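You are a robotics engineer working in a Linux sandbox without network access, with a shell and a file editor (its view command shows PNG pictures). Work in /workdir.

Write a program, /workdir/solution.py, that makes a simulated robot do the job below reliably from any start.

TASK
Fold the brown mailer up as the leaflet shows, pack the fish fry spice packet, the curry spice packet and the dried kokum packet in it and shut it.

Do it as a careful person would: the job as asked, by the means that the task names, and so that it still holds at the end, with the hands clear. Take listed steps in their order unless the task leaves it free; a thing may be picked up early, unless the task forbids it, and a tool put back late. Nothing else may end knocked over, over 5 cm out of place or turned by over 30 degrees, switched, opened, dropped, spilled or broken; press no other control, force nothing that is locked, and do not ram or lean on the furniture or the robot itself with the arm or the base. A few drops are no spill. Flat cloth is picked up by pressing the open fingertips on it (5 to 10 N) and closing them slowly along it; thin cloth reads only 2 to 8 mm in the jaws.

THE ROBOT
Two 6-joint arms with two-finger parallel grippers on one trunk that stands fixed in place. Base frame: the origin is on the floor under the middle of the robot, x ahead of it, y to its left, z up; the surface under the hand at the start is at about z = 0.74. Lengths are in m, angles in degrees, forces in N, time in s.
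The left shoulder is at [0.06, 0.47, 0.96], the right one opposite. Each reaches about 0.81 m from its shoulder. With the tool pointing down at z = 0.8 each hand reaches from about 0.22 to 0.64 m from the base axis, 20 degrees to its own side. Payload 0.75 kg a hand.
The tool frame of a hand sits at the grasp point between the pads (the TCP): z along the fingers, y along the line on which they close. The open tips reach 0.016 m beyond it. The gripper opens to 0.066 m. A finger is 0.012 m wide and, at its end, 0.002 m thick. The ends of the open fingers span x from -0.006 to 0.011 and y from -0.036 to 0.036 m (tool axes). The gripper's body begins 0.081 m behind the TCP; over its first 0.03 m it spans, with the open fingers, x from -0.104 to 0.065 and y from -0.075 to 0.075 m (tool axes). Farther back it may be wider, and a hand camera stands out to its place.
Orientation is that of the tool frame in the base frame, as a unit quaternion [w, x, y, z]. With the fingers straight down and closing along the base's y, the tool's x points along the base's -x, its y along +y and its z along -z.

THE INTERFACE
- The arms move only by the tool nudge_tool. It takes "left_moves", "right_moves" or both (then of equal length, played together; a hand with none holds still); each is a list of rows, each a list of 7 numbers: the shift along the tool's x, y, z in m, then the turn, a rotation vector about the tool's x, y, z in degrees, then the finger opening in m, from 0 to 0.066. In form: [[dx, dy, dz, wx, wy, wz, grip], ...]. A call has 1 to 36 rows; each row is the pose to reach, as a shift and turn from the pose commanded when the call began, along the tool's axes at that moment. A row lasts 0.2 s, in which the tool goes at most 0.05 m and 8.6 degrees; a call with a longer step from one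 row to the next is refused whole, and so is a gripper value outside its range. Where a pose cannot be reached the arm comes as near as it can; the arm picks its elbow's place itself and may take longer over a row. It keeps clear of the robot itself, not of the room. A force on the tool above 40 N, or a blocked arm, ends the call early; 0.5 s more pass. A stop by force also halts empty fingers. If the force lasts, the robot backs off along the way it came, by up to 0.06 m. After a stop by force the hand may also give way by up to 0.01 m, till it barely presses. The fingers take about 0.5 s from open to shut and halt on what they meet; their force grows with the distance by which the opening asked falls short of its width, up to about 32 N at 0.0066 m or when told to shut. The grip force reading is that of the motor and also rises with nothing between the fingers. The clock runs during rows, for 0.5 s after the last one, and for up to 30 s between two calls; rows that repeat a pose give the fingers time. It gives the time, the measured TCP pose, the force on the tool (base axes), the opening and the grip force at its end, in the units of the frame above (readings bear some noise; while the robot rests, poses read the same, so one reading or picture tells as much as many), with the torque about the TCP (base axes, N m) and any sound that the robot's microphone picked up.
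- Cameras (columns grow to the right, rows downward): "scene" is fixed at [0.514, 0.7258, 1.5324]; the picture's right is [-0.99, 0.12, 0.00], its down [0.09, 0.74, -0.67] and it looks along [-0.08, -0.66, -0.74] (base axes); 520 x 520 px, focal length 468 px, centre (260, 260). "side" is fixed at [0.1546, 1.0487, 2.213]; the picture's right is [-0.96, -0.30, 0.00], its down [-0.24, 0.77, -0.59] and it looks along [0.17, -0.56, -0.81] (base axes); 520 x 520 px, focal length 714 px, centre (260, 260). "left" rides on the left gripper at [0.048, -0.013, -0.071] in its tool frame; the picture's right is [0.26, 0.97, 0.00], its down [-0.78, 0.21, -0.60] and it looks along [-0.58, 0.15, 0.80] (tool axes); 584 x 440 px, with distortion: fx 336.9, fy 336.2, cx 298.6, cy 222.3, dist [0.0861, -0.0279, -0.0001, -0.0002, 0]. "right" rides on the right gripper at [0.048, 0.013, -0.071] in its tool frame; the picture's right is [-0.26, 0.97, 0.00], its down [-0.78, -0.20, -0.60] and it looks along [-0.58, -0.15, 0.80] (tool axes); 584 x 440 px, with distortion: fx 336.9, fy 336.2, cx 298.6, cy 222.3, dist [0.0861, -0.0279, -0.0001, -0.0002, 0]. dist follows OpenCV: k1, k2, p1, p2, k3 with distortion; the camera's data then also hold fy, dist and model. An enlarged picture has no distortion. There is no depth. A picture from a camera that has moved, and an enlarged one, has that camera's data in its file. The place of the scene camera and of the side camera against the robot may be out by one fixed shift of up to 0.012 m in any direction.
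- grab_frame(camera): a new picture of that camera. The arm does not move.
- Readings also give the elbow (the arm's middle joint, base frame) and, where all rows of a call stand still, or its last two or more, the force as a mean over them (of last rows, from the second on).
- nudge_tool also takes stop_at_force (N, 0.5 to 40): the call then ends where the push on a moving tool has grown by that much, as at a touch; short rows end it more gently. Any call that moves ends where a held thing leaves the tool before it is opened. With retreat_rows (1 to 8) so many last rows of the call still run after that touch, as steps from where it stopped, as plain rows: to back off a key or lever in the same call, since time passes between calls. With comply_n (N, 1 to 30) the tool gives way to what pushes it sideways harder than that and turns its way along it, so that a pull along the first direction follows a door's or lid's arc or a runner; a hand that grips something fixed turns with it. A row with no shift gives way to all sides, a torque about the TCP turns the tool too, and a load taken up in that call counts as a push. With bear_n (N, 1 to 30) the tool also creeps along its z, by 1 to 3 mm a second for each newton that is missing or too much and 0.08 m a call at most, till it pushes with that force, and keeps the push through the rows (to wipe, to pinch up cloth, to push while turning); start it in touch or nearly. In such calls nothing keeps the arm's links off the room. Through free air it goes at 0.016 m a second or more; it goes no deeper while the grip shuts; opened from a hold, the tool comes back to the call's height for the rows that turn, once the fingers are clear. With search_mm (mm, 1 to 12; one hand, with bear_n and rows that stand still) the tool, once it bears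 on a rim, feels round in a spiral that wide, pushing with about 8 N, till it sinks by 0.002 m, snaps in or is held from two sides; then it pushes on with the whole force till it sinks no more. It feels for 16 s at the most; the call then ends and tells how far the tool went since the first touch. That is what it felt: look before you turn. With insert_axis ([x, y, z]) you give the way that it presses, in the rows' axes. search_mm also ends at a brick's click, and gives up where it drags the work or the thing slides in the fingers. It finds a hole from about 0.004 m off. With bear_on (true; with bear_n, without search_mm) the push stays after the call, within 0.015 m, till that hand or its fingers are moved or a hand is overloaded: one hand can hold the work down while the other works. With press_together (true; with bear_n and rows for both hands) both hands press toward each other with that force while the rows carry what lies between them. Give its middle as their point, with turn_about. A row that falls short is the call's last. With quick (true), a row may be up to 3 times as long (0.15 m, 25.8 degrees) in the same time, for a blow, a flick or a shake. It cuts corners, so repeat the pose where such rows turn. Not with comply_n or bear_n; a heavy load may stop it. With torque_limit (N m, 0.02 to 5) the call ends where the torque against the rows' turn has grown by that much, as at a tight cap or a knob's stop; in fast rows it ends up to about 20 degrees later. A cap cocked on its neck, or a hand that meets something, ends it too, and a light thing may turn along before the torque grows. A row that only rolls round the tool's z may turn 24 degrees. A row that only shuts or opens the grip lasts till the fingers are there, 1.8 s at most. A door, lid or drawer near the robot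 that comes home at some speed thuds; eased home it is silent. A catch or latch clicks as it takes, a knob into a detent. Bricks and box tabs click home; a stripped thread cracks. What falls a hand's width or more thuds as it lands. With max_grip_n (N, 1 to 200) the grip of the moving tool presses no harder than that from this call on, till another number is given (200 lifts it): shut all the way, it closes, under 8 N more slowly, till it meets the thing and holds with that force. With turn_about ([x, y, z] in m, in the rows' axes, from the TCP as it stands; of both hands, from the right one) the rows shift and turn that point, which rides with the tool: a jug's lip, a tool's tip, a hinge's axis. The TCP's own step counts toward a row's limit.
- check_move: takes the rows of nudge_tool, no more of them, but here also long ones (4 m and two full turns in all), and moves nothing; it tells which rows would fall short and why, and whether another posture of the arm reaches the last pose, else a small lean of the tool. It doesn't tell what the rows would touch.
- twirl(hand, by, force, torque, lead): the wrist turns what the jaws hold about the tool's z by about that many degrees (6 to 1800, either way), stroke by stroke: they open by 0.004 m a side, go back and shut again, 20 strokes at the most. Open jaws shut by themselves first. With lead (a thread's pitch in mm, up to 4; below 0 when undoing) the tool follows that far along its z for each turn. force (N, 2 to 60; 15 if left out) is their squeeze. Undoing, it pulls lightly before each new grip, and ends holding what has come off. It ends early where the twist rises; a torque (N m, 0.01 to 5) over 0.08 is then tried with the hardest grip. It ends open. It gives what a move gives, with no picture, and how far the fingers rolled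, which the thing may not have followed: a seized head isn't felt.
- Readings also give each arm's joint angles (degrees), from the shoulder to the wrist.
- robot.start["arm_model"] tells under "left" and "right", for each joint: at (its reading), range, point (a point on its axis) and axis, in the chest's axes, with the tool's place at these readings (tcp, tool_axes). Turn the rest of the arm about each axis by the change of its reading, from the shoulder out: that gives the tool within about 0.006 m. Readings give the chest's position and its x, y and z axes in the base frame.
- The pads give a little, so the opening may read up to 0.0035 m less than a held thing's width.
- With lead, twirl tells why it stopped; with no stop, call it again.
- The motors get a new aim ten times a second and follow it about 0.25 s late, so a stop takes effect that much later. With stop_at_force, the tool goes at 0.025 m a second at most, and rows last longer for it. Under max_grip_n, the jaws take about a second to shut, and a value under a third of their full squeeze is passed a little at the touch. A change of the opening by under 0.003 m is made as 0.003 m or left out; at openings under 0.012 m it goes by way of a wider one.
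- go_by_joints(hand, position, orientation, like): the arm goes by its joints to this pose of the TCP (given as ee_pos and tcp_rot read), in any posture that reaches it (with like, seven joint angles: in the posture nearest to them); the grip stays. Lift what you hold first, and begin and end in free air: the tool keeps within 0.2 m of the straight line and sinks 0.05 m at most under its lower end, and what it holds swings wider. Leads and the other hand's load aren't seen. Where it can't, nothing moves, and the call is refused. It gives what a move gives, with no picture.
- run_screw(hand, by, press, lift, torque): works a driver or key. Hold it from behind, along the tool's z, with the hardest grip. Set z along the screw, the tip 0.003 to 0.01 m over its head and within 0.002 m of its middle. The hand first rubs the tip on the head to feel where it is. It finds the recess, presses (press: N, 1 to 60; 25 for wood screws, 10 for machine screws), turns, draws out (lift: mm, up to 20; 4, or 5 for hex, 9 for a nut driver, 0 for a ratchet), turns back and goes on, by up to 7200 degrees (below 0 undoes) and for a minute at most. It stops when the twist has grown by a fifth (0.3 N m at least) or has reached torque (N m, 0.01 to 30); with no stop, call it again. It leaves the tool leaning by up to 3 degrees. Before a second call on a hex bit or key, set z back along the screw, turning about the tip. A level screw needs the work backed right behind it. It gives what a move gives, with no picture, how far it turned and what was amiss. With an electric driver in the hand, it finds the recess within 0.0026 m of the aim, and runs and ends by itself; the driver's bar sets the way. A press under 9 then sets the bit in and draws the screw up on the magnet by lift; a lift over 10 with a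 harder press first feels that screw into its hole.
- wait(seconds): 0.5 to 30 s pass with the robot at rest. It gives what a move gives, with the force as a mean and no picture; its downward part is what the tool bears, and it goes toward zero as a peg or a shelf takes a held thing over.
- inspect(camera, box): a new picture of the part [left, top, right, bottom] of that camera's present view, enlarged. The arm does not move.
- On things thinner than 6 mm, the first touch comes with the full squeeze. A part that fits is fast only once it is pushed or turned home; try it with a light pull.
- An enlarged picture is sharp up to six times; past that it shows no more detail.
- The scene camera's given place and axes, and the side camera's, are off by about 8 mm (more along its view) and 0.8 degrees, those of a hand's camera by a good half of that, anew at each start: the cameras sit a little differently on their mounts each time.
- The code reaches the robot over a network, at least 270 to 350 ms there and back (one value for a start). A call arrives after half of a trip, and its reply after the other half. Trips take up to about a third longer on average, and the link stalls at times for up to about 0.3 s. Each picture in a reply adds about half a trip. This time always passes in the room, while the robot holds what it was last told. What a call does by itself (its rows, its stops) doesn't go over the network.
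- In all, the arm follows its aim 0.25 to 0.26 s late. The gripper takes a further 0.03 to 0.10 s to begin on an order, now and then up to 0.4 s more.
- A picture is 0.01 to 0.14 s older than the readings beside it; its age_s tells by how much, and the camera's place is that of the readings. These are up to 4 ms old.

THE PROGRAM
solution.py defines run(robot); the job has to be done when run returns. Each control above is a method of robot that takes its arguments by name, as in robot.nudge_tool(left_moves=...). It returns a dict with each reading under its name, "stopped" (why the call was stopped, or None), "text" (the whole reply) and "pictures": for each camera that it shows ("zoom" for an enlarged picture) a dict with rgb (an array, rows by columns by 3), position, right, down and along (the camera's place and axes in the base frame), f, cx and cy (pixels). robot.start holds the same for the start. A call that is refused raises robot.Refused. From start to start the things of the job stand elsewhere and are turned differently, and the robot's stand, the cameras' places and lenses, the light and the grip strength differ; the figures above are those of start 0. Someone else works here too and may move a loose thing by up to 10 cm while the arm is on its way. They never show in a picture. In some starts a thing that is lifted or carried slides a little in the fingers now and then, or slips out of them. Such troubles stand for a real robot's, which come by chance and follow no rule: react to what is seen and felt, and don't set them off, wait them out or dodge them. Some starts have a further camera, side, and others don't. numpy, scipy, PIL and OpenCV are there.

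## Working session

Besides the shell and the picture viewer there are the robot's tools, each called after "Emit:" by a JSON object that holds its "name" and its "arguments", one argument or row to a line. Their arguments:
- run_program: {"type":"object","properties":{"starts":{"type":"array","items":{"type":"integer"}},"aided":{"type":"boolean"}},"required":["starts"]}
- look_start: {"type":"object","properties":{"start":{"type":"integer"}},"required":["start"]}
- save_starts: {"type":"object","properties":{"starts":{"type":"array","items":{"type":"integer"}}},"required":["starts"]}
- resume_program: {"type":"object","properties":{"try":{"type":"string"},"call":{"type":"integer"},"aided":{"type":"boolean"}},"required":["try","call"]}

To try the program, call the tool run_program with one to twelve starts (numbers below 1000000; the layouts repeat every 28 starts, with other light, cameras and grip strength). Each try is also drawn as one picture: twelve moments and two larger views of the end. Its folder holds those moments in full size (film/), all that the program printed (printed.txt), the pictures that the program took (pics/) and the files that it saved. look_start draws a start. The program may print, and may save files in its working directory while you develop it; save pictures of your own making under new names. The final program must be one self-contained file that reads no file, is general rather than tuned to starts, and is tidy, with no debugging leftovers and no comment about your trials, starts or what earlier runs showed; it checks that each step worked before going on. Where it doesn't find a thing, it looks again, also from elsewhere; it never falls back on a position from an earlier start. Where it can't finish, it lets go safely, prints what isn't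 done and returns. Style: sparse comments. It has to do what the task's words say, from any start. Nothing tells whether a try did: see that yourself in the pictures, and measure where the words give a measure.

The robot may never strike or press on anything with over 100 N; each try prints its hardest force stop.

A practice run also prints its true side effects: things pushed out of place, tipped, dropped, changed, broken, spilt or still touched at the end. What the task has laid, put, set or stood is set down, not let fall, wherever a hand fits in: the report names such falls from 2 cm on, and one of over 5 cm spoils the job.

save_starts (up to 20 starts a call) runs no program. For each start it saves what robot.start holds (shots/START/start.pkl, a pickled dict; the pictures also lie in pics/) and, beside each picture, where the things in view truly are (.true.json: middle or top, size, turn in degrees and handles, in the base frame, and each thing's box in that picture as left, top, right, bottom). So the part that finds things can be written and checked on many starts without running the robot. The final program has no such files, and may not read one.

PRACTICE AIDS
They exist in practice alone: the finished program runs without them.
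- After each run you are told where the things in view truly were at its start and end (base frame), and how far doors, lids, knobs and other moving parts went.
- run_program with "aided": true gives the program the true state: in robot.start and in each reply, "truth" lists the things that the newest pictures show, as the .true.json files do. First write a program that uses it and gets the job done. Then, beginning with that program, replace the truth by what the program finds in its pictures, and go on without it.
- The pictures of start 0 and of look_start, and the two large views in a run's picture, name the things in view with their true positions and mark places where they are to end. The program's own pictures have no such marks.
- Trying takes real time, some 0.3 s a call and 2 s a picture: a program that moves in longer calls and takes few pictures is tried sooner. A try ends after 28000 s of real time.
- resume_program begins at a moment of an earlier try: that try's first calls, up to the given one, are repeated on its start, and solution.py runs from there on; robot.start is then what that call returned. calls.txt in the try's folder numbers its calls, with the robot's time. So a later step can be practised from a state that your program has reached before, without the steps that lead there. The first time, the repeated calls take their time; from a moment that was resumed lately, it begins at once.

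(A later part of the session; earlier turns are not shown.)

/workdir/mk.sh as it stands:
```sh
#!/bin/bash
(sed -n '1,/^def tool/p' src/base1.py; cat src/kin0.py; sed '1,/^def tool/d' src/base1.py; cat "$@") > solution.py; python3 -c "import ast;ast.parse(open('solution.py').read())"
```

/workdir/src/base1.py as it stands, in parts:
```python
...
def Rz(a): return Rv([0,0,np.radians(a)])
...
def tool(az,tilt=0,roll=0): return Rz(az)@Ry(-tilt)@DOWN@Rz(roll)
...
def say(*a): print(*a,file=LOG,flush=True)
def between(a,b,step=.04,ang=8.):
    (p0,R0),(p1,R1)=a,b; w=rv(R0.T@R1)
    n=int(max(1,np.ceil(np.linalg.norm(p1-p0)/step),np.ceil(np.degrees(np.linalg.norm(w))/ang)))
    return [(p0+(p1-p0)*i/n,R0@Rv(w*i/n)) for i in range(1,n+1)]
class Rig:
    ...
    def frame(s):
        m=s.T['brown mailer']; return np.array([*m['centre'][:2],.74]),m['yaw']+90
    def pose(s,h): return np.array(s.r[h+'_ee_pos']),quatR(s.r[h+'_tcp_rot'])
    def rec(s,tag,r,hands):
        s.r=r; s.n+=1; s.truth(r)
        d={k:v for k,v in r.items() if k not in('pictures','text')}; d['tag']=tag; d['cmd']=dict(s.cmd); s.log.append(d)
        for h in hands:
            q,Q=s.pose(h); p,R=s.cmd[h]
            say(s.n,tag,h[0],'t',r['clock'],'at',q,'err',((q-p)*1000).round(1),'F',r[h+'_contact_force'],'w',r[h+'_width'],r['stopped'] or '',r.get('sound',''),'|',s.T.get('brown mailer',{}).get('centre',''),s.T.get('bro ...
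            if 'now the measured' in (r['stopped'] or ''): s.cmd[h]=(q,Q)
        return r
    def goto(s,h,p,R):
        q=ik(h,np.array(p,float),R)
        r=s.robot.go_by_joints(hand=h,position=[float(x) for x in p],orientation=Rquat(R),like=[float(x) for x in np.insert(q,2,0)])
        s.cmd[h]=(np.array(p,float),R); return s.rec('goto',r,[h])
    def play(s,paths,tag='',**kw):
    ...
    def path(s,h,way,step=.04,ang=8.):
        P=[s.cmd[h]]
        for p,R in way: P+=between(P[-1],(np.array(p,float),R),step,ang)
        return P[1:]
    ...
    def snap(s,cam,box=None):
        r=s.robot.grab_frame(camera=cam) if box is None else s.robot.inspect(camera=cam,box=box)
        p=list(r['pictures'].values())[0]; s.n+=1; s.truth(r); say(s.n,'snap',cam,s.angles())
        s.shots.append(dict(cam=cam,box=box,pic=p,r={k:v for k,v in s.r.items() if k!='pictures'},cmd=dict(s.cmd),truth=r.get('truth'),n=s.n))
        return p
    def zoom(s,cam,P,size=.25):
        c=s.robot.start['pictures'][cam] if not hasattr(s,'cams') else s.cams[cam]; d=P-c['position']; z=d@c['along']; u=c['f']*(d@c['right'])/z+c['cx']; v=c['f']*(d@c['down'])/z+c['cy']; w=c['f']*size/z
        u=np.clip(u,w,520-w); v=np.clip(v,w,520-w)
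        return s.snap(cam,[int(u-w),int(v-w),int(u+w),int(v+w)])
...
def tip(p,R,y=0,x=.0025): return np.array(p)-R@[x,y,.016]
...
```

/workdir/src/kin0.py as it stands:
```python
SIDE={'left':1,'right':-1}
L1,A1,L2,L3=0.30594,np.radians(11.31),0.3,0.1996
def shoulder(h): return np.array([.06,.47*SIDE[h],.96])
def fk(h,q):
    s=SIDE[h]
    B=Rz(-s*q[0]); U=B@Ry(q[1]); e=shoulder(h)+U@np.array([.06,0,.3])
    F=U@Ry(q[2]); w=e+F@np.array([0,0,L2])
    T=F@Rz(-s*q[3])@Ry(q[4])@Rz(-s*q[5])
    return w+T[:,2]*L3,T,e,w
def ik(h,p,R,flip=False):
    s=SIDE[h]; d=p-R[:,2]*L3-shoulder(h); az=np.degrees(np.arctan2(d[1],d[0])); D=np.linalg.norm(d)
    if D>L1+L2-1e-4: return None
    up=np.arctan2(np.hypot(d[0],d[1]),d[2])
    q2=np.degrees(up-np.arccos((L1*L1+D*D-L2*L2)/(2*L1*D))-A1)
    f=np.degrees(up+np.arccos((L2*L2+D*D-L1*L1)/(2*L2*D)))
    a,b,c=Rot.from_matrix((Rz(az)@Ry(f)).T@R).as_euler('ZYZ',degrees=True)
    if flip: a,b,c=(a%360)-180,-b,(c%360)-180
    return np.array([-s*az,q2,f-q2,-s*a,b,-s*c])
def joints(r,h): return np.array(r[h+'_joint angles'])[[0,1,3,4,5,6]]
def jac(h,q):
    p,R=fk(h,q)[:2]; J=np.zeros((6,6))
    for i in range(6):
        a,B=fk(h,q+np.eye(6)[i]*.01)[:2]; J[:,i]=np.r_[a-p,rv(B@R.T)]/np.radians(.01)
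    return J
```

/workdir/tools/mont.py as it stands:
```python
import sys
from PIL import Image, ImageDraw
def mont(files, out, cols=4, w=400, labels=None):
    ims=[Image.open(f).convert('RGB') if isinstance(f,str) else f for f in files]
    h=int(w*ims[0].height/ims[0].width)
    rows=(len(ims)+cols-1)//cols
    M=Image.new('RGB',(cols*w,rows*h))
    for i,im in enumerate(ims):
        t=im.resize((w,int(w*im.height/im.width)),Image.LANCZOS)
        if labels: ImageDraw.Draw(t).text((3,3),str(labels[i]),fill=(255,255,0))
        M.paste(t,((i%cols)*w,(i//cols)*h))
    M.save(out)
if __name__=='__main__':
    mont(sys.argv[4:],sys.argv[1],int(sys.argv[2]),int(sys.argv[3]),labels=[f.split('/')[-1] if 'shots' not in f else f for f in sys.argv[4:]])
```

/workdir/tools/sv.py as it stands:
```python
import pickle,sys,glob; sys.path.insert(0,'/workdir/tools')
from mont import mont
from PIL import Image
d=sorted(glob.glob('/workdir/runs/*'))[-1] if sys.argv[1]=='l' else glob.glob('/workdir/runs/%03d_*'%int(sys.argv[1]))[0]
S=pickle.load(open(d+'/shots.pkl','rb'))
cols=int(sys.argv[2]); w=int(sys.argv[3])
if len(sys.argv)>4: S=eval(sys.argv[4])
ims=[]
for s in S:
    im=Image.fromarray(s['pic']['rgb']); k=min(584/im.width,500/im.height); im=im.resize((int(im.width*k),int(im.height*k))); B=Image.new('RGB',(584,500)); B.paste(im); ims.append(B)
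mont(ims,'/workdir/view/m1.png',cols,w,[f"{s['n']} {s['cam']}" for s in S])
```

View /workdir/view/m1.png

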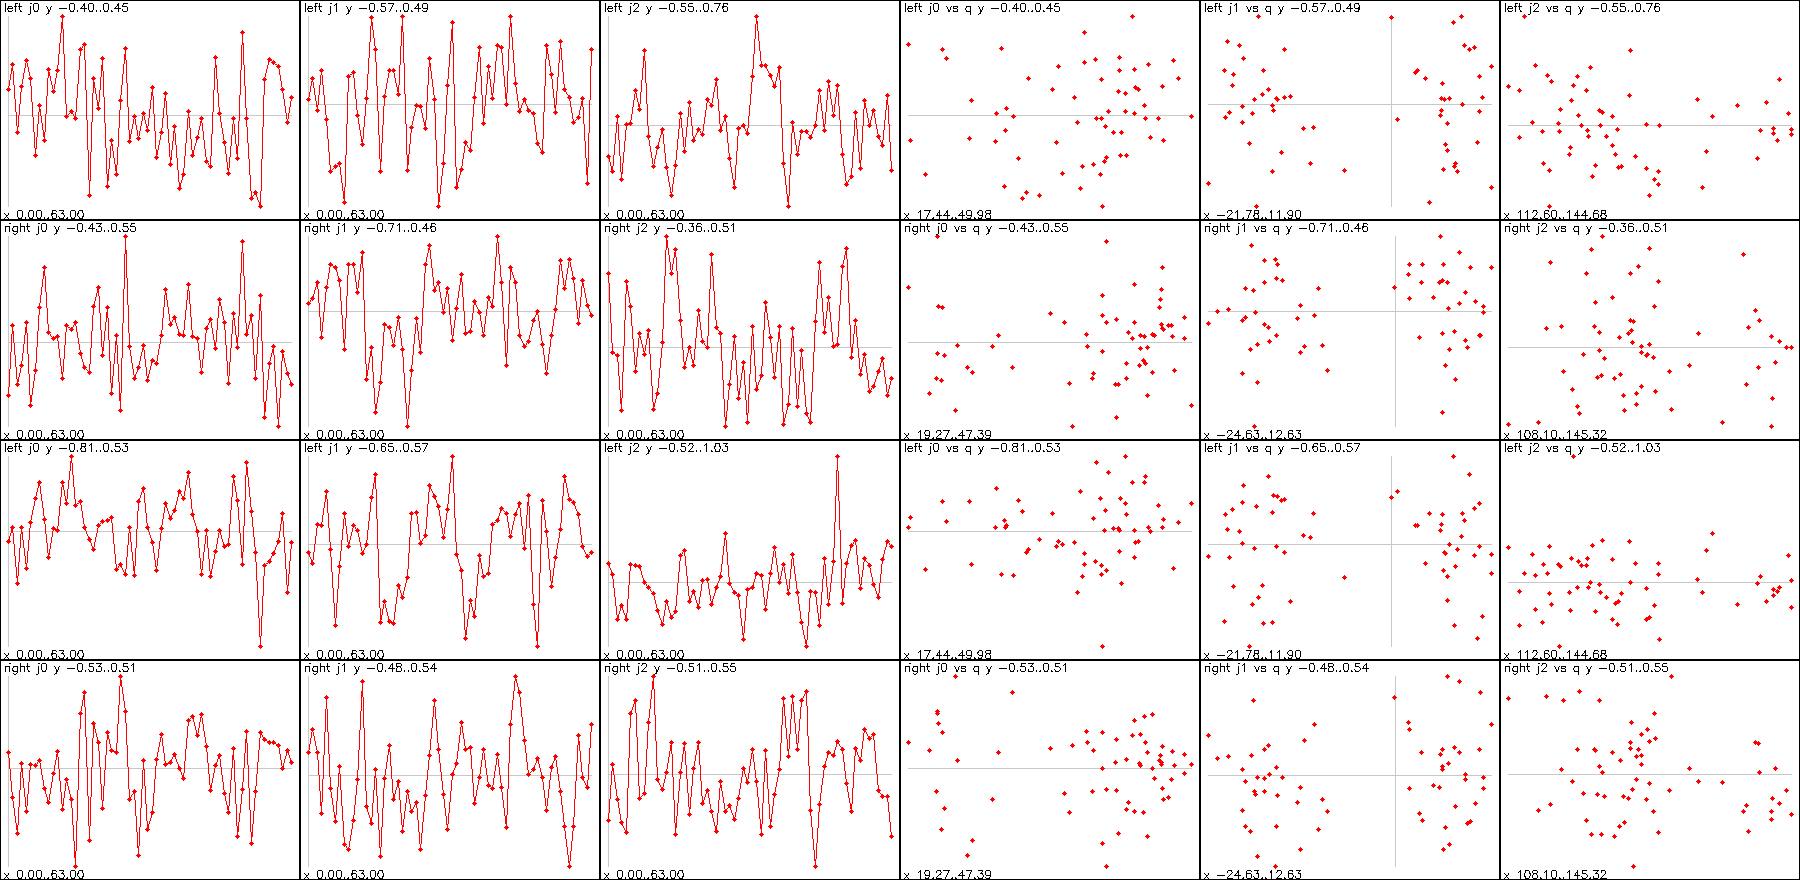

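```bash
cd /workdir; cat > src/mot.py <<'E'
STIFF=np.array([1.1,5.5,4.3,1.,1.,.2])
def droop(h,q):
    p,R,e,w=fk(h,q); rad=lambda x:np.hypot(*(x-shoulder(h))[:2])
    g1=.4*rad(e)+.4*rad(w)+.2*rad(p); g2=.7*rad(w)+.3*rad(p)-rad(e)
    J=jac(h,q)
    return np.array([0,3.35*g1,1.35*g2,-1.5*J[2,3],-J[2,4],0]),np.array([.15,.05+2*g1,.43,.18,.2,.18]),J
class Arm:
    def __init__(s,g,h):
        s.g=g; s.h=h; s.way=np.zeros(6); s.bias=np.zeros(6); s.F=np.zeros(3); s.want=g.pose(h); s.q=ik(h,*s.want); s.flip=False
    def read(s): return s.g.pose(s.h)
    def force(s): return np.array(s.g.r[s.h+'_contact_force'])
    def rows(s,way,step=.035,ang=7.,F=None):
        P=[s.want]
        for p,R in way: P+=between(P[-1],(np.array(p,float),P[-1][1] if R is None else R),step,ang)
        P=P[1:]; out=[s.g.cmd[s.h]]; F0=s.F; s.F=s.F if F is None else np.array(F,float)
        for i,(p,R) in enumerate(P):
            q=ik(s.h,p,R,s.flip)
            if q is None: raise Exception(f'{s.h} cannot reach {p}')
            s.way=np.clip(s.way+(q-s.q)/.1,-1,1); s.q=q
            sag,fr,J=droop(s.h,q)
            f=F0+(s.F-F0)*(i+1)/len(P)
            out+=between(out[-1],fk(s.h,q-sag+fr*s.way+s.bias+J[:3].T@f/STIFF)[:2],.049,8.5)
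        s.want=P[-1]
        return out[1:]
    def go(s,way,grip=None,hold=1,step=.035,ang=7.,F=None,tag='',**kw):
        if grip is not None: s.g.grip[s.h]=grip
        P=s.rows(way,step,ang,F)
        r=s.g.play({s.h:P+[P[-1]]*hold},tag,**kw); say('      miss',((s.read()[0]-s.want[0])*1000).round(1))
        return r
    def to(s,p,R=None,**kw): return s.go([(p,R)],**kw)
    def by(s,d,**kw): return s.go([(s.want[0]+d,None)],**kw)
    def jump(s,p,R):
        s.g.goto(s.h,p,R); s.want=(np.array(p,float),R); s.q=ik(s.h,*s.want)
    def touch(s,step=.002,limit=.03):
        e0=(s.read()[0]-s.want[0])[2]
        for i in range(int(limit/step)):
            s.by([0,0,-step],tag='touch',hold=0)
            if (s.read()[0]-s.want[0])[2]-e0>.0015 and s.force()[2]>4: break
        s.want=(np.r_[s.want[0][:2],s.read()[0][2]],s.want[1]); s.q=ik(s.h,*s.want)
E
sed -i "s/for h in hands:/for h in hands[:1]:/; s/,'err',((q-p)\*1000).round(1)//; s/,'t',r\['clock'\]//; s/,'w',r\[h+'_width'\]//" src/base1.py
python3 - <<'E'
s=open('/workdir/src/base1.py').read()
s=s.replace("for h in hands[:1]:","for h in hands:")
s=s.replace("'at',q,","q,*( [((q-s.arm[h].want[0])*1000).round(1)] if hasattr(s,'arm') else []),")
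open('/workdir/src/base1.py','w').write(s)
s=open('/workdir/src/mot.py').read()
s=s.replace("; say('      miss',((s.read()[0]-s.want[0])*1000).round(1))","").replace("s.flip=False","s.flip=False; g.arm={**getattr(g,'arm',{}),h:s}")
s=s.replace("s.g.goto(s.h,p,R); s.want=(np.array(p,float),R); s.q=ik(s.h,*s.want)","s.want=(np.array(p,float),R); s.q=ik(s.h,*s.want); s.g.goto(s.h,p,R)")
open('/workdir/src/mot.py','w').write(s)
E
cat > src/e1.py <<'E'
def main(g):
    L,Rr=Arm(g,'left'),Arm(g,'right')
    c,yaw=g.frame(); M=Rz(yaw); W=lambda x,y,z: c+M@[x,y,z]
    RH=tool(75,30,0)
    Rr.jump(tip(W(0,-.06,.06),RH),RH)
    Rr.to(tip(W(0,-.06,.015),RH),grip=0,hold=2)
    Rr.touch(); Rr.by([0,0,0],F=[0,0,-10])
    RS=tool(yaw-90,30,90)
    fy=.034*np.sign(-RS[2,1])
    L.jump(tip(W(-.025,.256,.06),RS,fy),RS)
    L.to(tip(W(-.025,.256,.012),RS,fy))
    L.touch(); g.snap('left')
    L.by([0,0,0.0],F=M@[0,-1,0])
    for i in range(6): L.by(M@[0,-.002,0],tag='in')
    g.snap('left')
    for i in range(8): L.by(M@[0,-.001,.004],tag='up')
    g.snap('left'); g.zoom('side',W(0,.2,0))
    for i in range(8): L.by(M@[0,-.01,.004],tag='on')
    g.snap('left'); g.zoom('side',W(0,.2,0))
E
./mk.sh src/mot.py src/e1.py
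cat > lg <<'E'
#!/bin/bash
d=$(ls -d /workdir/runs/* | tail -1); [ -n "$2" ] && d=$(ls -d /workdir/runs/$2* | tail -1)
tail -n +${1:-1} $d/log.txt | sed 's/  */ /g; s/\[ /[/g; s/ \]/]/g; s/0\.\([0-9]\)/.\1/g' | cut -c1-200
E
sed -i 's#s/0\\.\\(\[0-9\]\\)/.\\1/g#s/\\b0\\./\\./g#' lg; chmod +x lg; cat lg
```

```text
#!/bin/bash
d=$(ls -d /workdir/runs/* | tail -1); [ -n "$2" ] && d=$(ls -d /workdir/runs/$2* | tail -1)
tail -n +${1:-1} $d/log.txt | sed 's/  */ /g; s/\[ /[/g; s/ \]/]/g; s/\b0\./\./g' | cut -c1-200
```

Emit:
{"name": "run_program", "arguments": {
  "starts": [11],
  "aided": true
}}

```text
start 11: the program ran to its end; ended at 54 s after 46 calls; force stops 0; side effects: spice mailer is still touched; picture: runs/008_start11/film.png
truly, at the start (base frame, m): brown mailer middle [0.342, 0.041, 0.741], turned -94.0 degrees; fish fry spice packet middle [0.364, -0.317, 0.752], turned -81.0 degrees; brown mailer inside top [0.346, 0.041, 0.743], turned -94.0 degrees; curry spice packet middle [0.459, -0.307, 0.752], turned -88.0 degrees; dried kokum packet middle [0.553, -0.296, 0.752], turned -82.0 degrees; narrow parcel tray middle [0.459, -0.307, 0.745], turned -84.0 degrees; brown mailer right inner wall middle [0.325, -0.177, 0.741], turned to 0.0 degrees (shut 90.0, open 0.0); brown mailer right wall top middle [0.328, -0.138, 0.741], turned to 0.0 degrees (shut 90.0, open 0.0); brown mailer front wall middle [0.254, 0.048, 0.741], turned to -0.0 degrees (shut 90.0, open 0.0); brown mailer right front ear middle [0.246, -0.075, 0.741], turned to -0.0 degrees (shut 90.0, open 0.0); brown mailer right outer wall middle [0.331, -0.099, 0.741], turned to -0.0 degrees (shut 90.0, open 0.0); brown mailer back wall middle [0.43, 0.034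, 0.741], turned to -0.0 degrees (shut 90.0, open 0.0); brown mailer left front ear middle [0.265, 0.17, 0.741], turned to -0.0 degrees (shut 90.0, open 0.0); brown mailer right back ear middle [0.419, -0.088, 0.741], turned to 0.0 degrees (shut 90.0, open 0.0); brown mailer left outer wall middle [0.353, 0.18, 0.741], turned to -0.0 degrees (shut 90.0, open 0.0); brown mailer left back ear middle [0.438, 0.157, 0.741], turned to 0.0 degrees (shut 90.0, open 0.0)
truly, at the end (base frame, m): brown mailer middle [0.346, 0.041, 0.741], turned -96.0 degrees; fish fry spice packet middle [0.364, -0.317, 0.752], turned -81.0 degrees; brown mailer inside top [0.35, 0.04, 0.743], turned -96.0 degrees; curry spice packet middle [0.459, -0.307, 0.752], turned -88.0 degrees; dried kokum packet middle [0.553, -0.296, 0.752], turned -82.0 degrees; brown mailer right outer wall middle [0.331, -0.099, 0.741], turned to 0.0 degrees (shut 90.0, open 0.0); brown mailer right back ear middle [0.419, -0.09, 0.742], turned to 0.0 degrees (shut 90.0, open 0.0); brown mailer left outer wall middle [0.36, 0.18, 0.742], turned to 0.3 degrees (shut 90.0, open 0.0); brown mailer right front ear middle [0.247, -0.073, 0.742], turned to 0.0 degrees (shut 90.0, open 0.0); brown mailer back wall middle [0.433, 0.032, 0.741], turned to 0.0 degrees (shut 90.0, open 0.0); brown mailer right wall top middle [0.327, -0.138, 0.742], turned to -0.0 degrees (shut 90.0, open 0.0); brown mailer left front ear middle [0.272, 0.171, 0.742], turned to -0.0 degrees (shut 90.0, open 0.0); brown mailer left wall top middle [0.364, 0.22, 0.742], turned to -0.1 degrees (shut 90.0, open 0.0); brown mailer front wall middle [0.258, 0.049, 0.742], turned to 0.0 degrees (shut 90.0, open 0.0); brown mailer left inner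 wall middle [0.368, 0.258, 0.742], turned to -0.3 degrees (shut 90.0, open 0.0); brown mailer right inner wall middle [0.323, -0.177, 0.742], turned to -0.0 degrees (shut 90.0, open 0.0)
truly, parts that move: brown mailer right inner wall turns from 90 (shut) to 0 (open) degrees: 0 at the start, 0 to 0 on the way, -0 at the end; brown mailer right wall top turns from 90 (shut) to 0 (open) degrees: 0 at the start, 0 to 0 on the way, -0 at the end; brown mailer front wall turns from 90 (shut) to 0 (open) degrees: -0 at the start, -0 to -0 on the way, 0 at the end; brown mailer right front ear turns from 90 (shut) to 0 (open) degrees: -0 at the start, -0 to -0 on the way, 0 at the end; brown mailer right outer wall turns from 90 (shut) to 0 (open) degrees: -0 at the start, -0 to -0 on the way, 0 at the end; brown mailer back wall turns from 90 (shut) to 0 (open) degrees: -0 at the start, -0 to -0 on the way, 0 at the end; brown mailer left front ear turns from 90 (shut) to 0 (open) degrees: -0 at the start, -0 to -0 on the way, -0 at the end; brown mailer right back ear turns from 90 (shut) to 0 (open) degrees: 0 at the start, 0 to 0 on the way, 0 at the end
```

```bash
cd /workdir; ./lg; python3 tools/sv.py l 3 420
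```

```text
1 goto r [.3322 -.0308 .8072] [-4.1 -6.3 -7.9] F [-2.1, -3.1, 1.0] | [.342, .041, .741] -94.0 
2 r [.335 -.027 .7699] [-1.3 -2.5 -.2] F [-.4, -1.2, 1.9] | [.342, .041, .741] -94.0 
3 touch r [.3348 -.0276 .7674] [-1.5 -3.1 -.7] F [-1.0, -.7, 1.9] | [.342, .041, .741] -94.0 
4 touch r [.336 -.0264 .7658] [-.3 -1.9 -.3] F [-1.4, -.7, 1.7] | [.342, .041, .741] -94.0 
5 touch r [.3362 -.0258 .7647] [-.1 -1.3 .6] F [-1.0, -1.7, 2.1] | [.342, .041, .741] -94.0 
6 touch r [.3361 -.0264 .7634] [-.2 -1.9 1.3] F [-2.3, -3.0, 1.5] | [.342, .041, .741] -94.0 
7 touch r [.3357 -.0262 .7605] [-.6 -1.7 .4] F [-2.5, -2.4, 2.0] | [.342, .041, .741] -94.0 
8 touch r [.3369 -.0248 .7594] [.6 -.3 1.3] F [-1.6, -3.2, 2.8] | [.342, .041, .741] -94.0 
9 touch r [.3376 -.0242 .7593] [1.3 .3 3.2] F [-2.8, -3.4, 5.5] | [.343, .042, .741] -94.0 
10 r [.3379 -.0233 .7593] [1.6 1.2 .] F [.7, 1.1, 8.7] | [.343, .043, .741] -94.0 
11 goto l [.3274 .277 .8241] [-3.5 .1 -6.8] F [2.0, -1.7, -2.4] | [.343, .042, .741] -94.0 
12 l [.3288 .2766 .7819] [-2.1 -.3 -1.] F [.2, -.2, .5] | [.343, .042, .741] -94.0 
13 touch l [.3284 .2768 .7802] [-2.5 -.1 -.7] F [-.1, .2, .7] | [.343, .042, .741] -94.0 
14 touch l [.3286 .2768 .7781] [-2.3 -.1 -.8] F [-.2, .1, 1.2] | [.343, .042, .741] -94.0 
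15 touch l [.328 .2774 .7761] [-2.9 .5 -.8] F [-.4, -.3, 1.6] | [.343, .042, .741] -94.0 
16 touch l [.3273 .2775 .7739] [-3.6 .6 -1.] F [-1.7, .8, 1.2] | [.343, .042, .741] -94.0 
17 touch l [.3278 .2775 .7736] [-3.1 .6 .7] F [-4.1, 3.4, 7.7] | [.343, .042, .741] -94.0 
18 snap left 
19 l [.3278 .2772 .7734] [-3.1 .3 -.2] F [-2.4, 3.5, 7.1] | [.343, .042, .741] -94.0 
20 in l [.33 .2772 .7738] [-.8 2.3 .2] F [-3.9, 5.7, 3.1] | [.343, .042, .741] -95.0 
21 in l [.3311 .2769 .7737] [.5 4. .1] F [-3.6, 5.4, 1.6] | [.344, .042, .741] -95.0 
22 in l [.3324 .2766 .7736] [1.9 5.7 .] F [-4.2, 7.8, 4.3] | [.344, .042, .741] -95.0 
23 in l [.3333 .2767 .7736] [2.9 7.8 .] F [-3.1, 9.0, 5.3] | [.344, .042, .741] -95.0 
24 in l [.3342 .2765 .7736] [4. 9.6 .] F [-3.5, 9.8, 5.7] | [.345, .042, .741] -95.0 
25 in l [.335 .2762 .7733] [4.9 11.3 -.3] F [-4.0, 10.7, 4.8] | [.345, .041, .741] -96.0 
26 snap left 
27 up l [.3356 .2758 .7757] [5.6 11.9 -1.9] F [-.4, 10.0, -2.5] | [.345, .041, .741] -96.0 liw=1 lwt=1
28 up l [.3355 .2755 .7799] [5.5 12.6 -1.7] F [-1.0, 10.8, -1.4] | [.345, .041, .741] -96.0 liw=3 lwt=2
29 up l [.3363 .2747 .7843] [6.4 12.8 -1.3] F [-.2, 10.5, -1.6] | [.345, .041, .741] -96.0 liw=5 lwt=4
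30 up l [.3364 .2739 .7886] [6.6 13. -1.] F [-.5, 10.6, -1.3] | [.345, .041, .741] -96.0 liw=6 lwt=6
31 up l [.3366 .2727 .7911] [6.9 12.8 -2.5] F [-.4, 11.6, -.9] | [.345, .041, .741] -96.0 liw=8 lwt=6
32 up l [.3365 .2711 .7968] [6.8 12.2 -.8] F [-.8, 11.8, .8] | [.346, .041, .741] -96.0 liw=10 lwt=9
33 up l [.3296 .2547 .8034] [-. -3.2 1.8] F [.2, -.5, -1.7] | [.346, .041, .741] -96.0 
34 up l [.3298 .2546 .8071] [.3 -2.4 1.5] F [.0, .1, -2.4] | [.346, .041, .741] -96.0 
35 snap left 
36 snap side 
37 on l [.3298 .2452 .8121] [1. -1.8 2.5] F [-.5, -.7, -.5] | [.346, .041, .741] -96.0 
38 on l [.3274 .2359 .8151] [-.7 -1.1 1.5] F [.3, .1, -2.2] | [.346, .041, .741] -96.0 
39 on l [.326 .2251 .8191] [-1.4 -1.9 1.5] F [-.4, .0, -2.2] | [.346, .041, .741] -96.0 
40 on l [.3256 .2146 .8241] [-1.1 -2.4 2.5] F [.0, 1.2, -1.3] | [.346, .041, .741] -96.0 
41 on l [.3266 .2053 .8284] [.6 -1.8 2.8] F [1.2, 1.6, -.4] | [.346, .041, .741] -96.0 
42 on l [.3259 .1946 .8324] [.6 -2.5 2.8] F [.0, -.8, -2.0] | [.346, .041, .741] -96.0 
43 on l [.325 .1846 .8363] [.3 -2.5 2.7] F [-.8, .2, -2.4] | [.346, .041, .741] -96.0 
44 on l [.3256 .1748 .8417] [1.6 -2.3 4.1] F [-.4, .5, -1.0] | [.346, .041, .741] -96.0 
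45 snap left 
46 snap side 
```

View /workdir/view/m1.png

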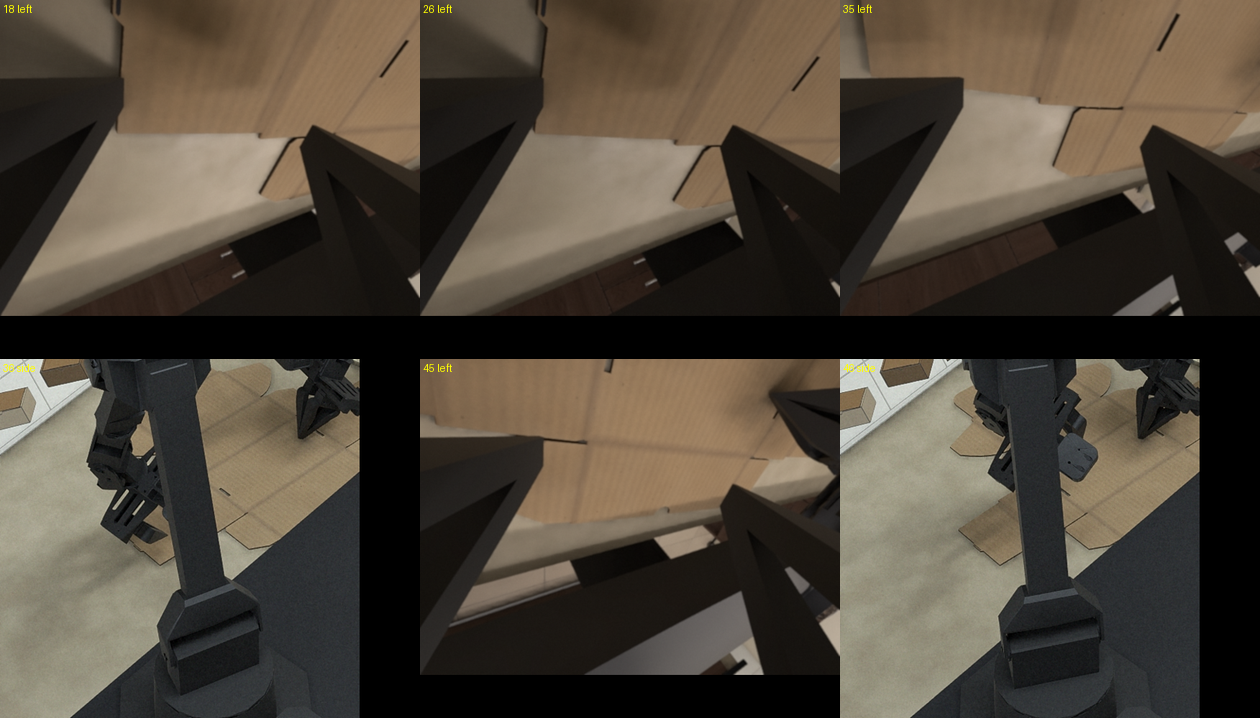

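```bash
cd /workdir; cat > src/e1.py <<'E'
def main(g):
    L,Rr=Arm(g,'left'),Arm(g,'right')
    c,yaw=g.frame(); M=Rz(yaw); W=lambda x,y,z: c+M@[x,y,z]
    RH=tool(75,30,0)
    Rr.jump(tip(W(0,-.06,.06),RH),RH)
    Rr.to(tip(W(0,-.06,.015),RH),grip=0,hold=2)
    Rr.touch(); Rr.by([0,0,0],F=[0,0,-12])
    RS=tool(yaw-90,20,90)
    fy=.034*np.sign(-RS[2,1])
    L.jump(tip(W(-.025,.262,.06),RS,fy),RS)
    L.to(tip(W(-.025,.262,.012),RS,fy))
    L.touch(); g.snap('left')
    for i in range(4): L.by(M@[0,-.002,0],tag='in')
    g.snap('left')
    p0=L.read()[0]; L.want=(p0,RS); r=.076
    for a in (15,30,45,60,75):
        A=np.radians([a-10,a-5,a])
        L.go([(p0+M@[0,r*(np.cos(t)-1),r*np.sin(t)],None) for t in A],F=M@[0,-5*np.cos(A[2]),-5*np.sin(A[2])],tag='arc')
        if a in (30,75): g.snap('left')
    L.by(M@[0,.02,.02],F=[0,0,0]); L.by(M@[0,.06,.02]); g.snap('left')
    for i in range(3): g.rec('wait',g.robot.wait(seconds=5),['left'])
E
./mk.sh src/mot.py src/e1.py
```

```text
(no output)
```

Emit:
{"name": "run_program", "arguments": {
  "starts": [11],
  "aided": true
}}

```text
start 11: the program ran to its end; ended at 59 s after 38 calls; force stops 0; side effects: spice mailer is still touched; picture: runs/009_start11/film.png
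truly, at the start (base frame, m): brown mailer middle [0.342, 0.041, 0.741], turned -94.0 degrees; fish fry spice packet middle [0.364, -0.317, 0.752], turned -81.0 degrees; brown mailer inside top [0.346, 0.041, 0.743], turned -94.0 degrees; curry spice packet middle [0.459, -0.307, 0.752], turned -88.0 degrees; dried kokum packet middle [0.553, -0.296, 0.752], turned -82.0 degrees; narrow parcel tray middle [0.459, -0.307, 0.745], turned -84.0 degrees; brown mailer right inner wall middle [0.325, -0.177, 0.741], turned to 0.0 degrees (shut 90.0, open 0.0); brown mailer right wall top middle [0.328, -0.138, 0.741], turned to 0.0 degrees (shut 90.0, open 0.0); brown mailer front wall middle [0.254, 0.048, 0.741], turned to -0.0 degrees (shut 90.0, open 0.0); brown mailer right front ear middle [0.246, -0.075, 0.741], turned to -0.0 degrees (shut 90.0, open 0.0); brown mailer right outer wall middle [0.331, -0.099, 0.741], turned to -0.0 degrees (shut 90.0, open 0.0); brown mailer back wall middle [0.43, 0.034, 0.741], turned to -0.0 degrees (shut 90.0, open 0.0); brown mailer left front ear middle [0.265, 0.17, 0.741], turned to -0.0 degrees (shut 90.0, open 0.0); brown mailer right back ear middle [0.419, -0.088, 0.741], turned to 0.0 degrees (shut 90.0, open 0.0); brown mailer left outer wall middle [0.353, 0.18, 0.741], turned to -0.0 degrees (shut 90.0, open 0.0); brown mailer left back ear middle [0.438, 0.157, 0.741], turned to 0.0 degrees (shut 90.0, open 0.0)
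truly, at the end (base frame, m): brown mailer middle [0.343, 0.042, 0.741], turned -95.0 degrees; fish fry spice packet middle [0.364, -0.317, 0.752], turned -81.0 degrees; brown mailer inside top [0.347, 0.042, 0.743], turned -95.0 degrees; curry spice packet middle [0.459, -0.307, 0.752], turned -88.0 degrees; dried kokum packet middle [0.553, -0.296, 0.752], turned -82.0 degrees; brown mailer right outer wall middle [0.332, -0.097, 0.741], turned to 0.0 degrees (shut 90.0, open 0.0); brown mailer right back ear middle [0.419, -0.087, 0.741], turned to 0.0 degrees (shut 90.0, open 0.0); brown mailer right front ear middle [0.247, -0.073, 0.742], turned to 0.0 degrees (shut 90.0, open 0.0); brown mailer back wall middle [0.431, 0.035, 0.741], turned to 0.0 degrees (shut 90.0, open 0.0); brown mailer right wall top middle [0.329, -0.137, 0.742], turned to -0.0 degrees (shut 90.0, open 0.0); brown mailer front wall middle [0.255, 0.049, 0.742], turned to 0.0 degrees (shut 90.0, open 0.0); brown mailer left inner wall middle [0.36, 0.26, 0.744], turned to 1.1 degrees (shut 90.0, open 0.0); brown mailer right inner wall middle [0.326, -0.176, 0.742], turned to -0.0 degrees (shut 90.0, open 0.0); brown mailer left wall top middle [0.357, 0.222, 0.742], turned to 1.2 degrees (shut 90.0, open 0.0); brown mailer right lid wing middle [0.506, -0.09, 0.741], turned to 0.0 degrees (shut 90.0, open 0.0); brown mailer lid middle [0.517, 0.029, 0.742], turned to -0.0 degrees (shut 90.0, open 0.0)
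truly, parts that move: brown mailer right inner wall turns from 90 (shut) to 0 (open) degrees: 0 at the start, 0 to 0 on the way, -0 at the end; brown mailer right wall top turns from 90 (shut) to 0 (open) degrees: 0 at the start, 0 to 0 on the way, -0 at the end; brown mailer front wall turns from 90 (shut) to 0 (open) degrees: -0 at the start, -0 to -0 on the way, 0 at the end; brown mailer right front ear turns from 90 (shut) to 0 (open) degrees: -0 at the start, -0 to -0 on the way, 0 at the end; brown mailer right outer wall turns from 90 (shut) to 0 (open) degrees: -0 at the start, -0 to -0 on the way, 0 at the end; brown mailer back wall turns from 90 (shut) to 0 (open) degrees: -0 at the start, -0 to -0 on the way, 0 at the end; brown mailer left front ear turns from 90 (shut) to 0 (open) degrees: -0 at the start, -0 to -0 on the way, -0 at the end; brown mailer right back ear turns from 90 (shut) to 0 (open) degrees: 0 at the start, 0 to 0 on the way, 0 at the end
```

```bash
cd /workdir; ./lg 10; python3 tools/sv.py l 3 420
```

```text
10 r [.3382 -.0239 .7592] [1.9 .6 -.1] F [1.9, .9, 8.8] | [.343, .043, .741] -95.0 
11 goto l [.3278 .279 .8195] [-3.2 1.1 -7.2] F [2.4, -1.2, .1] | [.343, .043, .741] -95.0 
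12 l [.3294 .2783 .777] [-1.6 .4 -1.7] F [.8, -.1, 1.6] | [.343, .043, .741] -95.0 
13 touch l [.33 .2783 .7759] [-1. .4 -.8] F [.2, -.9, 1.2] | [.343, .043, .741] -95.0 
14 touch l [.3294 .2784 .7742] [-1.6 .5 -.5] F [1.3, .4, .8] | [.343, .043, .741] -95.0 
15 touch l [.3293 .2783 .7721] [-1.7 .4 -.6] F [.8, .4, 1.7] | [.343, .043, .741] -95.0 
16 touch l [.3291 .2783 .7697] [-1.9 .4 -1.] F [.4, .1, 1.9] | [.343, .043, .741] -95.0 
17 touch l [.3292 .2784 .7686] [-1.8 .5 -.1] F [1.2, -1.0, 2.1] | [.343, .043, .741] -95.0 
18 touch l [.3293 .2786 .7672] [-1.7 .7 .5] F [-.3, .1, 2.3] | [.343, .043, .741] -95.0 
19 touch l [.3295 .2788 .767] [-1.5 .9 2.3] F [-4.5, 4.6, 14.8] | [.343, .043, .741] -95.0 
20 snap left 
21 in l [.332 .2768 .768] [1.1 .9 1.] F [-1.3, 1.3, .8] | [.343, .043, .741] -95.0 
22 in l [.3328 .2741 .7682] [2.1 .2 1.2] F [-3.1, 1.4, .9] | [.343, .043, .741] -95.0 
23 in l [.333 .2737 .7682] [2.4 1.8 1.2] F [-1.9, 1.9, 1.6] | [.343, .043, .741] -95.0 
24 in l [.3335 .2735 .768] [3.1 3.6 1.] F [-1.9, 3.5, .8] | [.343, .042, .741] -95.0 
25 snap left 
26 arc l [.3309 .2641 .7888] [-2.4 -6.8 1.1] F [.4, .3, -2.4] | [.343, .042, .741] -95.0 liw=1 lwt=1
27 arc l [.3283 .2569 .8068] [-4.5 -6.4 .8] F [.0, .6, -2.4] | [.343, .042, .741] -95.0 liw=1 lwt=1
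28 snap left liw=1 lwt=1
29 arc l [.3293 .2523 .8154] [-2.6 1. -6.3] F [.0, -.4, -2.5] | [.343, .042, .741] -95.0 liw=1 lwt=1
30 arc l [.3286 .2489 .8198] [-2.2 13.3 -14.] F [-.5, -.8, -2.1] | [.343, .042, .741] -95.0 liw=1 lwt=1
31 arc l [.3275 .2449 .8213] [-2.1 27.6 -20.1] F [.8, -1.2, -1.7] | [.343, .042, .741] -95.0 liw=1 lwt=1
32 snap left liw=1 lwt=1
33 l [.3363 .2638 .847] [5.3 26.5 -14.4] F [2.4, -.9, -1.4] | [.343, .042, .741] -95.0 liw=1 lwt=1
34 l [.3376 .3236 .866] [2.4 26.5 -15.4] F [3.4, -.4, -1.0] | [.343, .042, .741] -95.0 liw=1 lwt=1
35 snap left liw=1 lwt=1
36 wait l [.3371 .3238 .8659] [1.9 26.7 -15.5] F [.9, -.7, -1.6] | [.343, .042, .741] -95.0 liw=1 lwt=1
37 wait l [.3367 .3239 .8661] [1.5 26.8 -15.3] F [1.0, -1.0, -1.6] | [.343, .042, .741] -95.0 liw=1 lwt=1
38 wait l [.3363 .3239 .8663] [1.1 26.8 -15.1] F [1.9, -.5, -2.0] | [.343, .042, .741] -95.0 liw=1 lwt=1
```

View /workdir/view/m1.png

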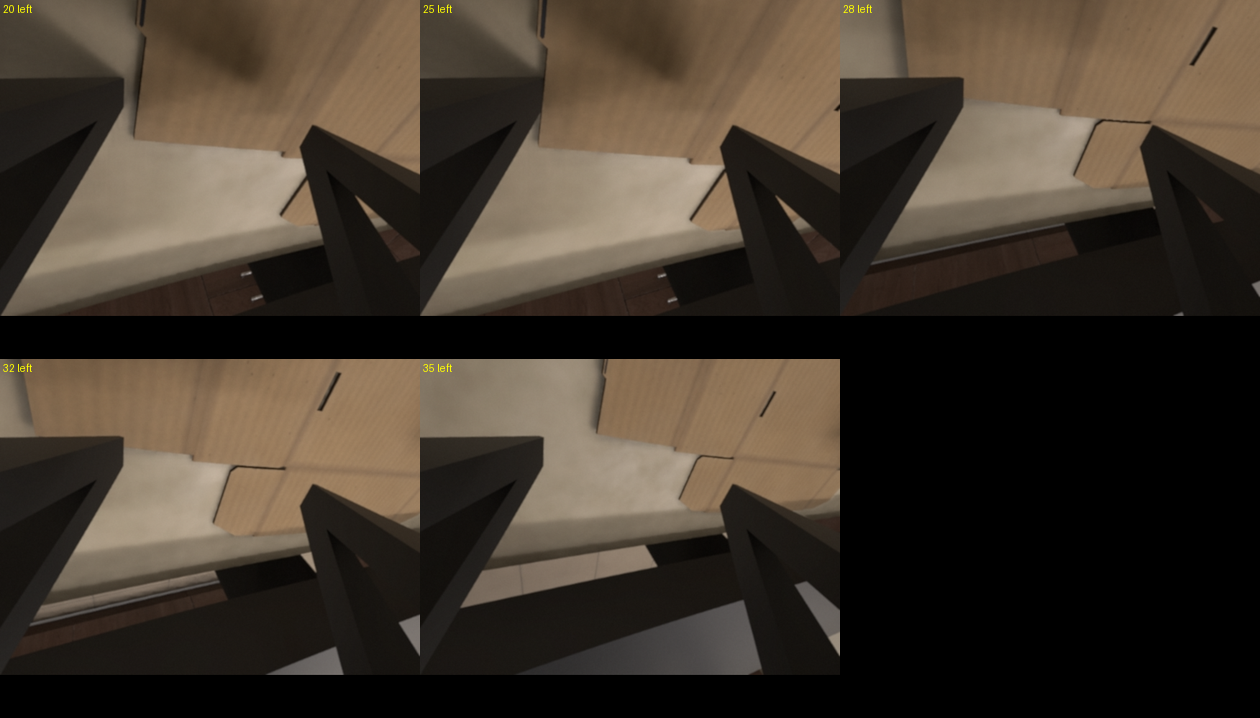

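```bash
cd /workdir; python3 - <<'E'
import pickle,sys; sys.path.insert(0,'tools')
from b import *
log=pickle.load(open('runs/009_start11/log.pkl','rb'))
base=set(log[1])
for d in log[22:30]:
    print(d['tag'],d['clock'],d['left_joint angles'],ik('left',*d['cmd']['left']).round(1),{k:v for k,v in d.items() if k not in base and k!='truth'})
print(base)
E
cat runs/009_start11/calls.txt | sed -n 24,34p
```

```text
in 29.7 [24.9, 20.9, 0.0, 130.6, 43.0, 27.7, 163.4] [ 25.8  20.6 130.2  43.6  27.3 162.9] {"left joints allow a turn about the tool's z of": [340.0, -10.0]}
arc 31.9 [26.3, 17.4, 0.0, 129.8, 38.7, 31.2, 168.1] [ 26.6  16.  129.5  38.9  31.1 168.1] {"left joints allow a turn about the tool's z of": [340.0, 0.0]}
arc 33.5 [27.7, 14.5, 0.0, 129.1, 35.3, 33.7, 173.4] [ 27.8  13.2 128.6  35.3  33.6 173.6] {"left joints allow a turn about the tool's z of": [350.0, 0.0]}
arc 35.5 [28.2, 13.3, 0.0, 128.6, 34.7, 34.6, 175.0] [ 29.6  11.3 127.1  32.5  35.8 178.9] {'left hand out of reach, approached as far as the arm can': 'row 3 (row 3: joint 6 at its end (1 is at the shoulder); short by 0.007 m and 1.0 degrees)', "left joints allow a turn about the tool's z of": [350.0, 0.0]}
arc 36.7 [28.7, 12.7, 0.0, 128.2, 34.2, 35.3, 175.8] [  31.9   10.4  125.2   30.2   37.4 -176.2] {'left hand out of reach, approached as far as the arm can': 'row 2 (row 2: joint 6 at its end (1 is at the shoulder); short by 0.008 m and 1.0 degrees)', "left joints allow a turn about the tool's z of": [350.0, 0.0]}
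arc 38.0 [29.2, 12.6, 0.0, 128.1, 34.8, 35.3, 175.1] [  34.4   11.6  123.    28.5   38.3 -171.6] {'left hand out of reach, approached as far as the arm can': 'row 2 (row 2: joint 6 at its end (1 is at the shoulder); short by 0.007 m and 1.0 degrees)', "left joints allow a turn about the tool's z of": [350.0, 0.0]}
 39.7 [25.2, 8.0, 0.0, 128.3, 32.9, 39.4, 174.6] [  30.7    6.1  124.7   27.    42.2 -172.8] {"left joints allow a turn about the tool's z of": [350.0, 0.0]}
 41.2 [14.2, 2.3, 0.0, 131.2, 31.0, 45.9, 167.2] [ 20.4   0.1 128.1  26.1  48.2 179.5] {"left joints allow a turn about the tool's z of": [340.0, 0.0]}
{'clock', 'left_width', 'right_wrist_torque', 'left_grasp_force', 'right_grasp_force', 'left_ee_pos', 'right_elbow', 'chest axes', 'right_contact_force', 'truth', 'left_elbow', 'right_ee_pos', 'chest position', 'tag', "right joints allow a turn about the tool's z of", 'right_joint angles', 'stopped', 'right_tcp_rot', 'left_mean force', 'right_width', 'cmd', 'left_joint angles', 'right_mean force', 'left_wrist_torque', 'left_contact_force', 'left_tcp_rot'}
24 29.7 s nudge_tool
25 30.1 s grab_frame
26 31.9 s nudge_tool
27 33.5 s nudge_tool
28 33.9 s grab_frame
29 35.5 s nudge_tool
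30 36.7 s nudge_tool
31 38.0 s nudge_tool
32 38.3 s grab_frame
33 39.7 s nudge_tool
34 41.2 s nudge_tool
```

```bash
cd /workdir; python3 - <<'E'
s=open('src/kin0.py').read()
s=s.replace("    return np.array([-s*az,q2,f-q2,-s*a,b,-s*c])","    q=np.array([-s*az,q2,f-q2,-s*a,b,-s*c])\n    return q if np.all(q>[-172,-100,5,-172,-102,-172]) and np.all(q<[172,68,175,172,123,172]) else None")
open('src/kin0.py','w').write(s)
E
cat src/base0.py src/kin0.py > tools/b.py
cat > src/e1.py <<'E'
def main(g):
    L,Rr=Arm(g,'left'),Arm(g,'right')
    c,yaw=g.frame(); M=Rz(yaw); W=lambda x,y,z: c+M@[x,y,z]
    RH=tool(75,35,0)
    Rr.jump(tip(W(0,-.07,.06),RH),RH)
    Rr.to(tip(W(0,-.07,.015),RH),grip=0,hold=2)
    Rr.touch(); Rr.by([0,0,0],F=[0,0,-14])
    RS=tool(yaw,20,-90)
    fy=.034*np.sign(-RS[2,1]); say(fy,ik('left',W(-.1,.07,.03),RS))
    L.jump(tip(W(-.135,.07,.06),RS,fy),RS)
    L.to(tip(W(-.135,.07,.012),RS,fy))
    box=[110,70,240,170] if fy<0 else [370,130,500,230]
    L.touch(); g.snap('left',box)
    for i in range(9):
        L.by(M@[.002,0,0],tag='in')
        if (L.want[0]-L.read()[0])@M[:,0]>.003: break
    g.snap('left',box)
    p0=L.read()[0]; L.want=(p0,RS); r=.075
    for a in np.arange(4,70,4):
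        t=np.radians(a)
        L.go([(p0+M@[-r*(np.cos(t)-1),0,r*np.sin(t)],None)],F=M@[4*np.cos(t),0,-4*np.sin(t)],tag='arc',hold=0)
        if a in (4,12,20,32,44,60): g.snap('left',box)
        if a>10 and g.T['front wall']['now']<a/3: break
    L.by(M@[-.0,0,.02],F=[0,0,0]); L.by(M@[-.03,0,.02]); g.snap('left')
    for i in range(2): g.rec('wait',g.robot.wait(seconds=5),['left'])
E
./mk.sh src/mot.py src/e1.py
```

```text
(no output)
```

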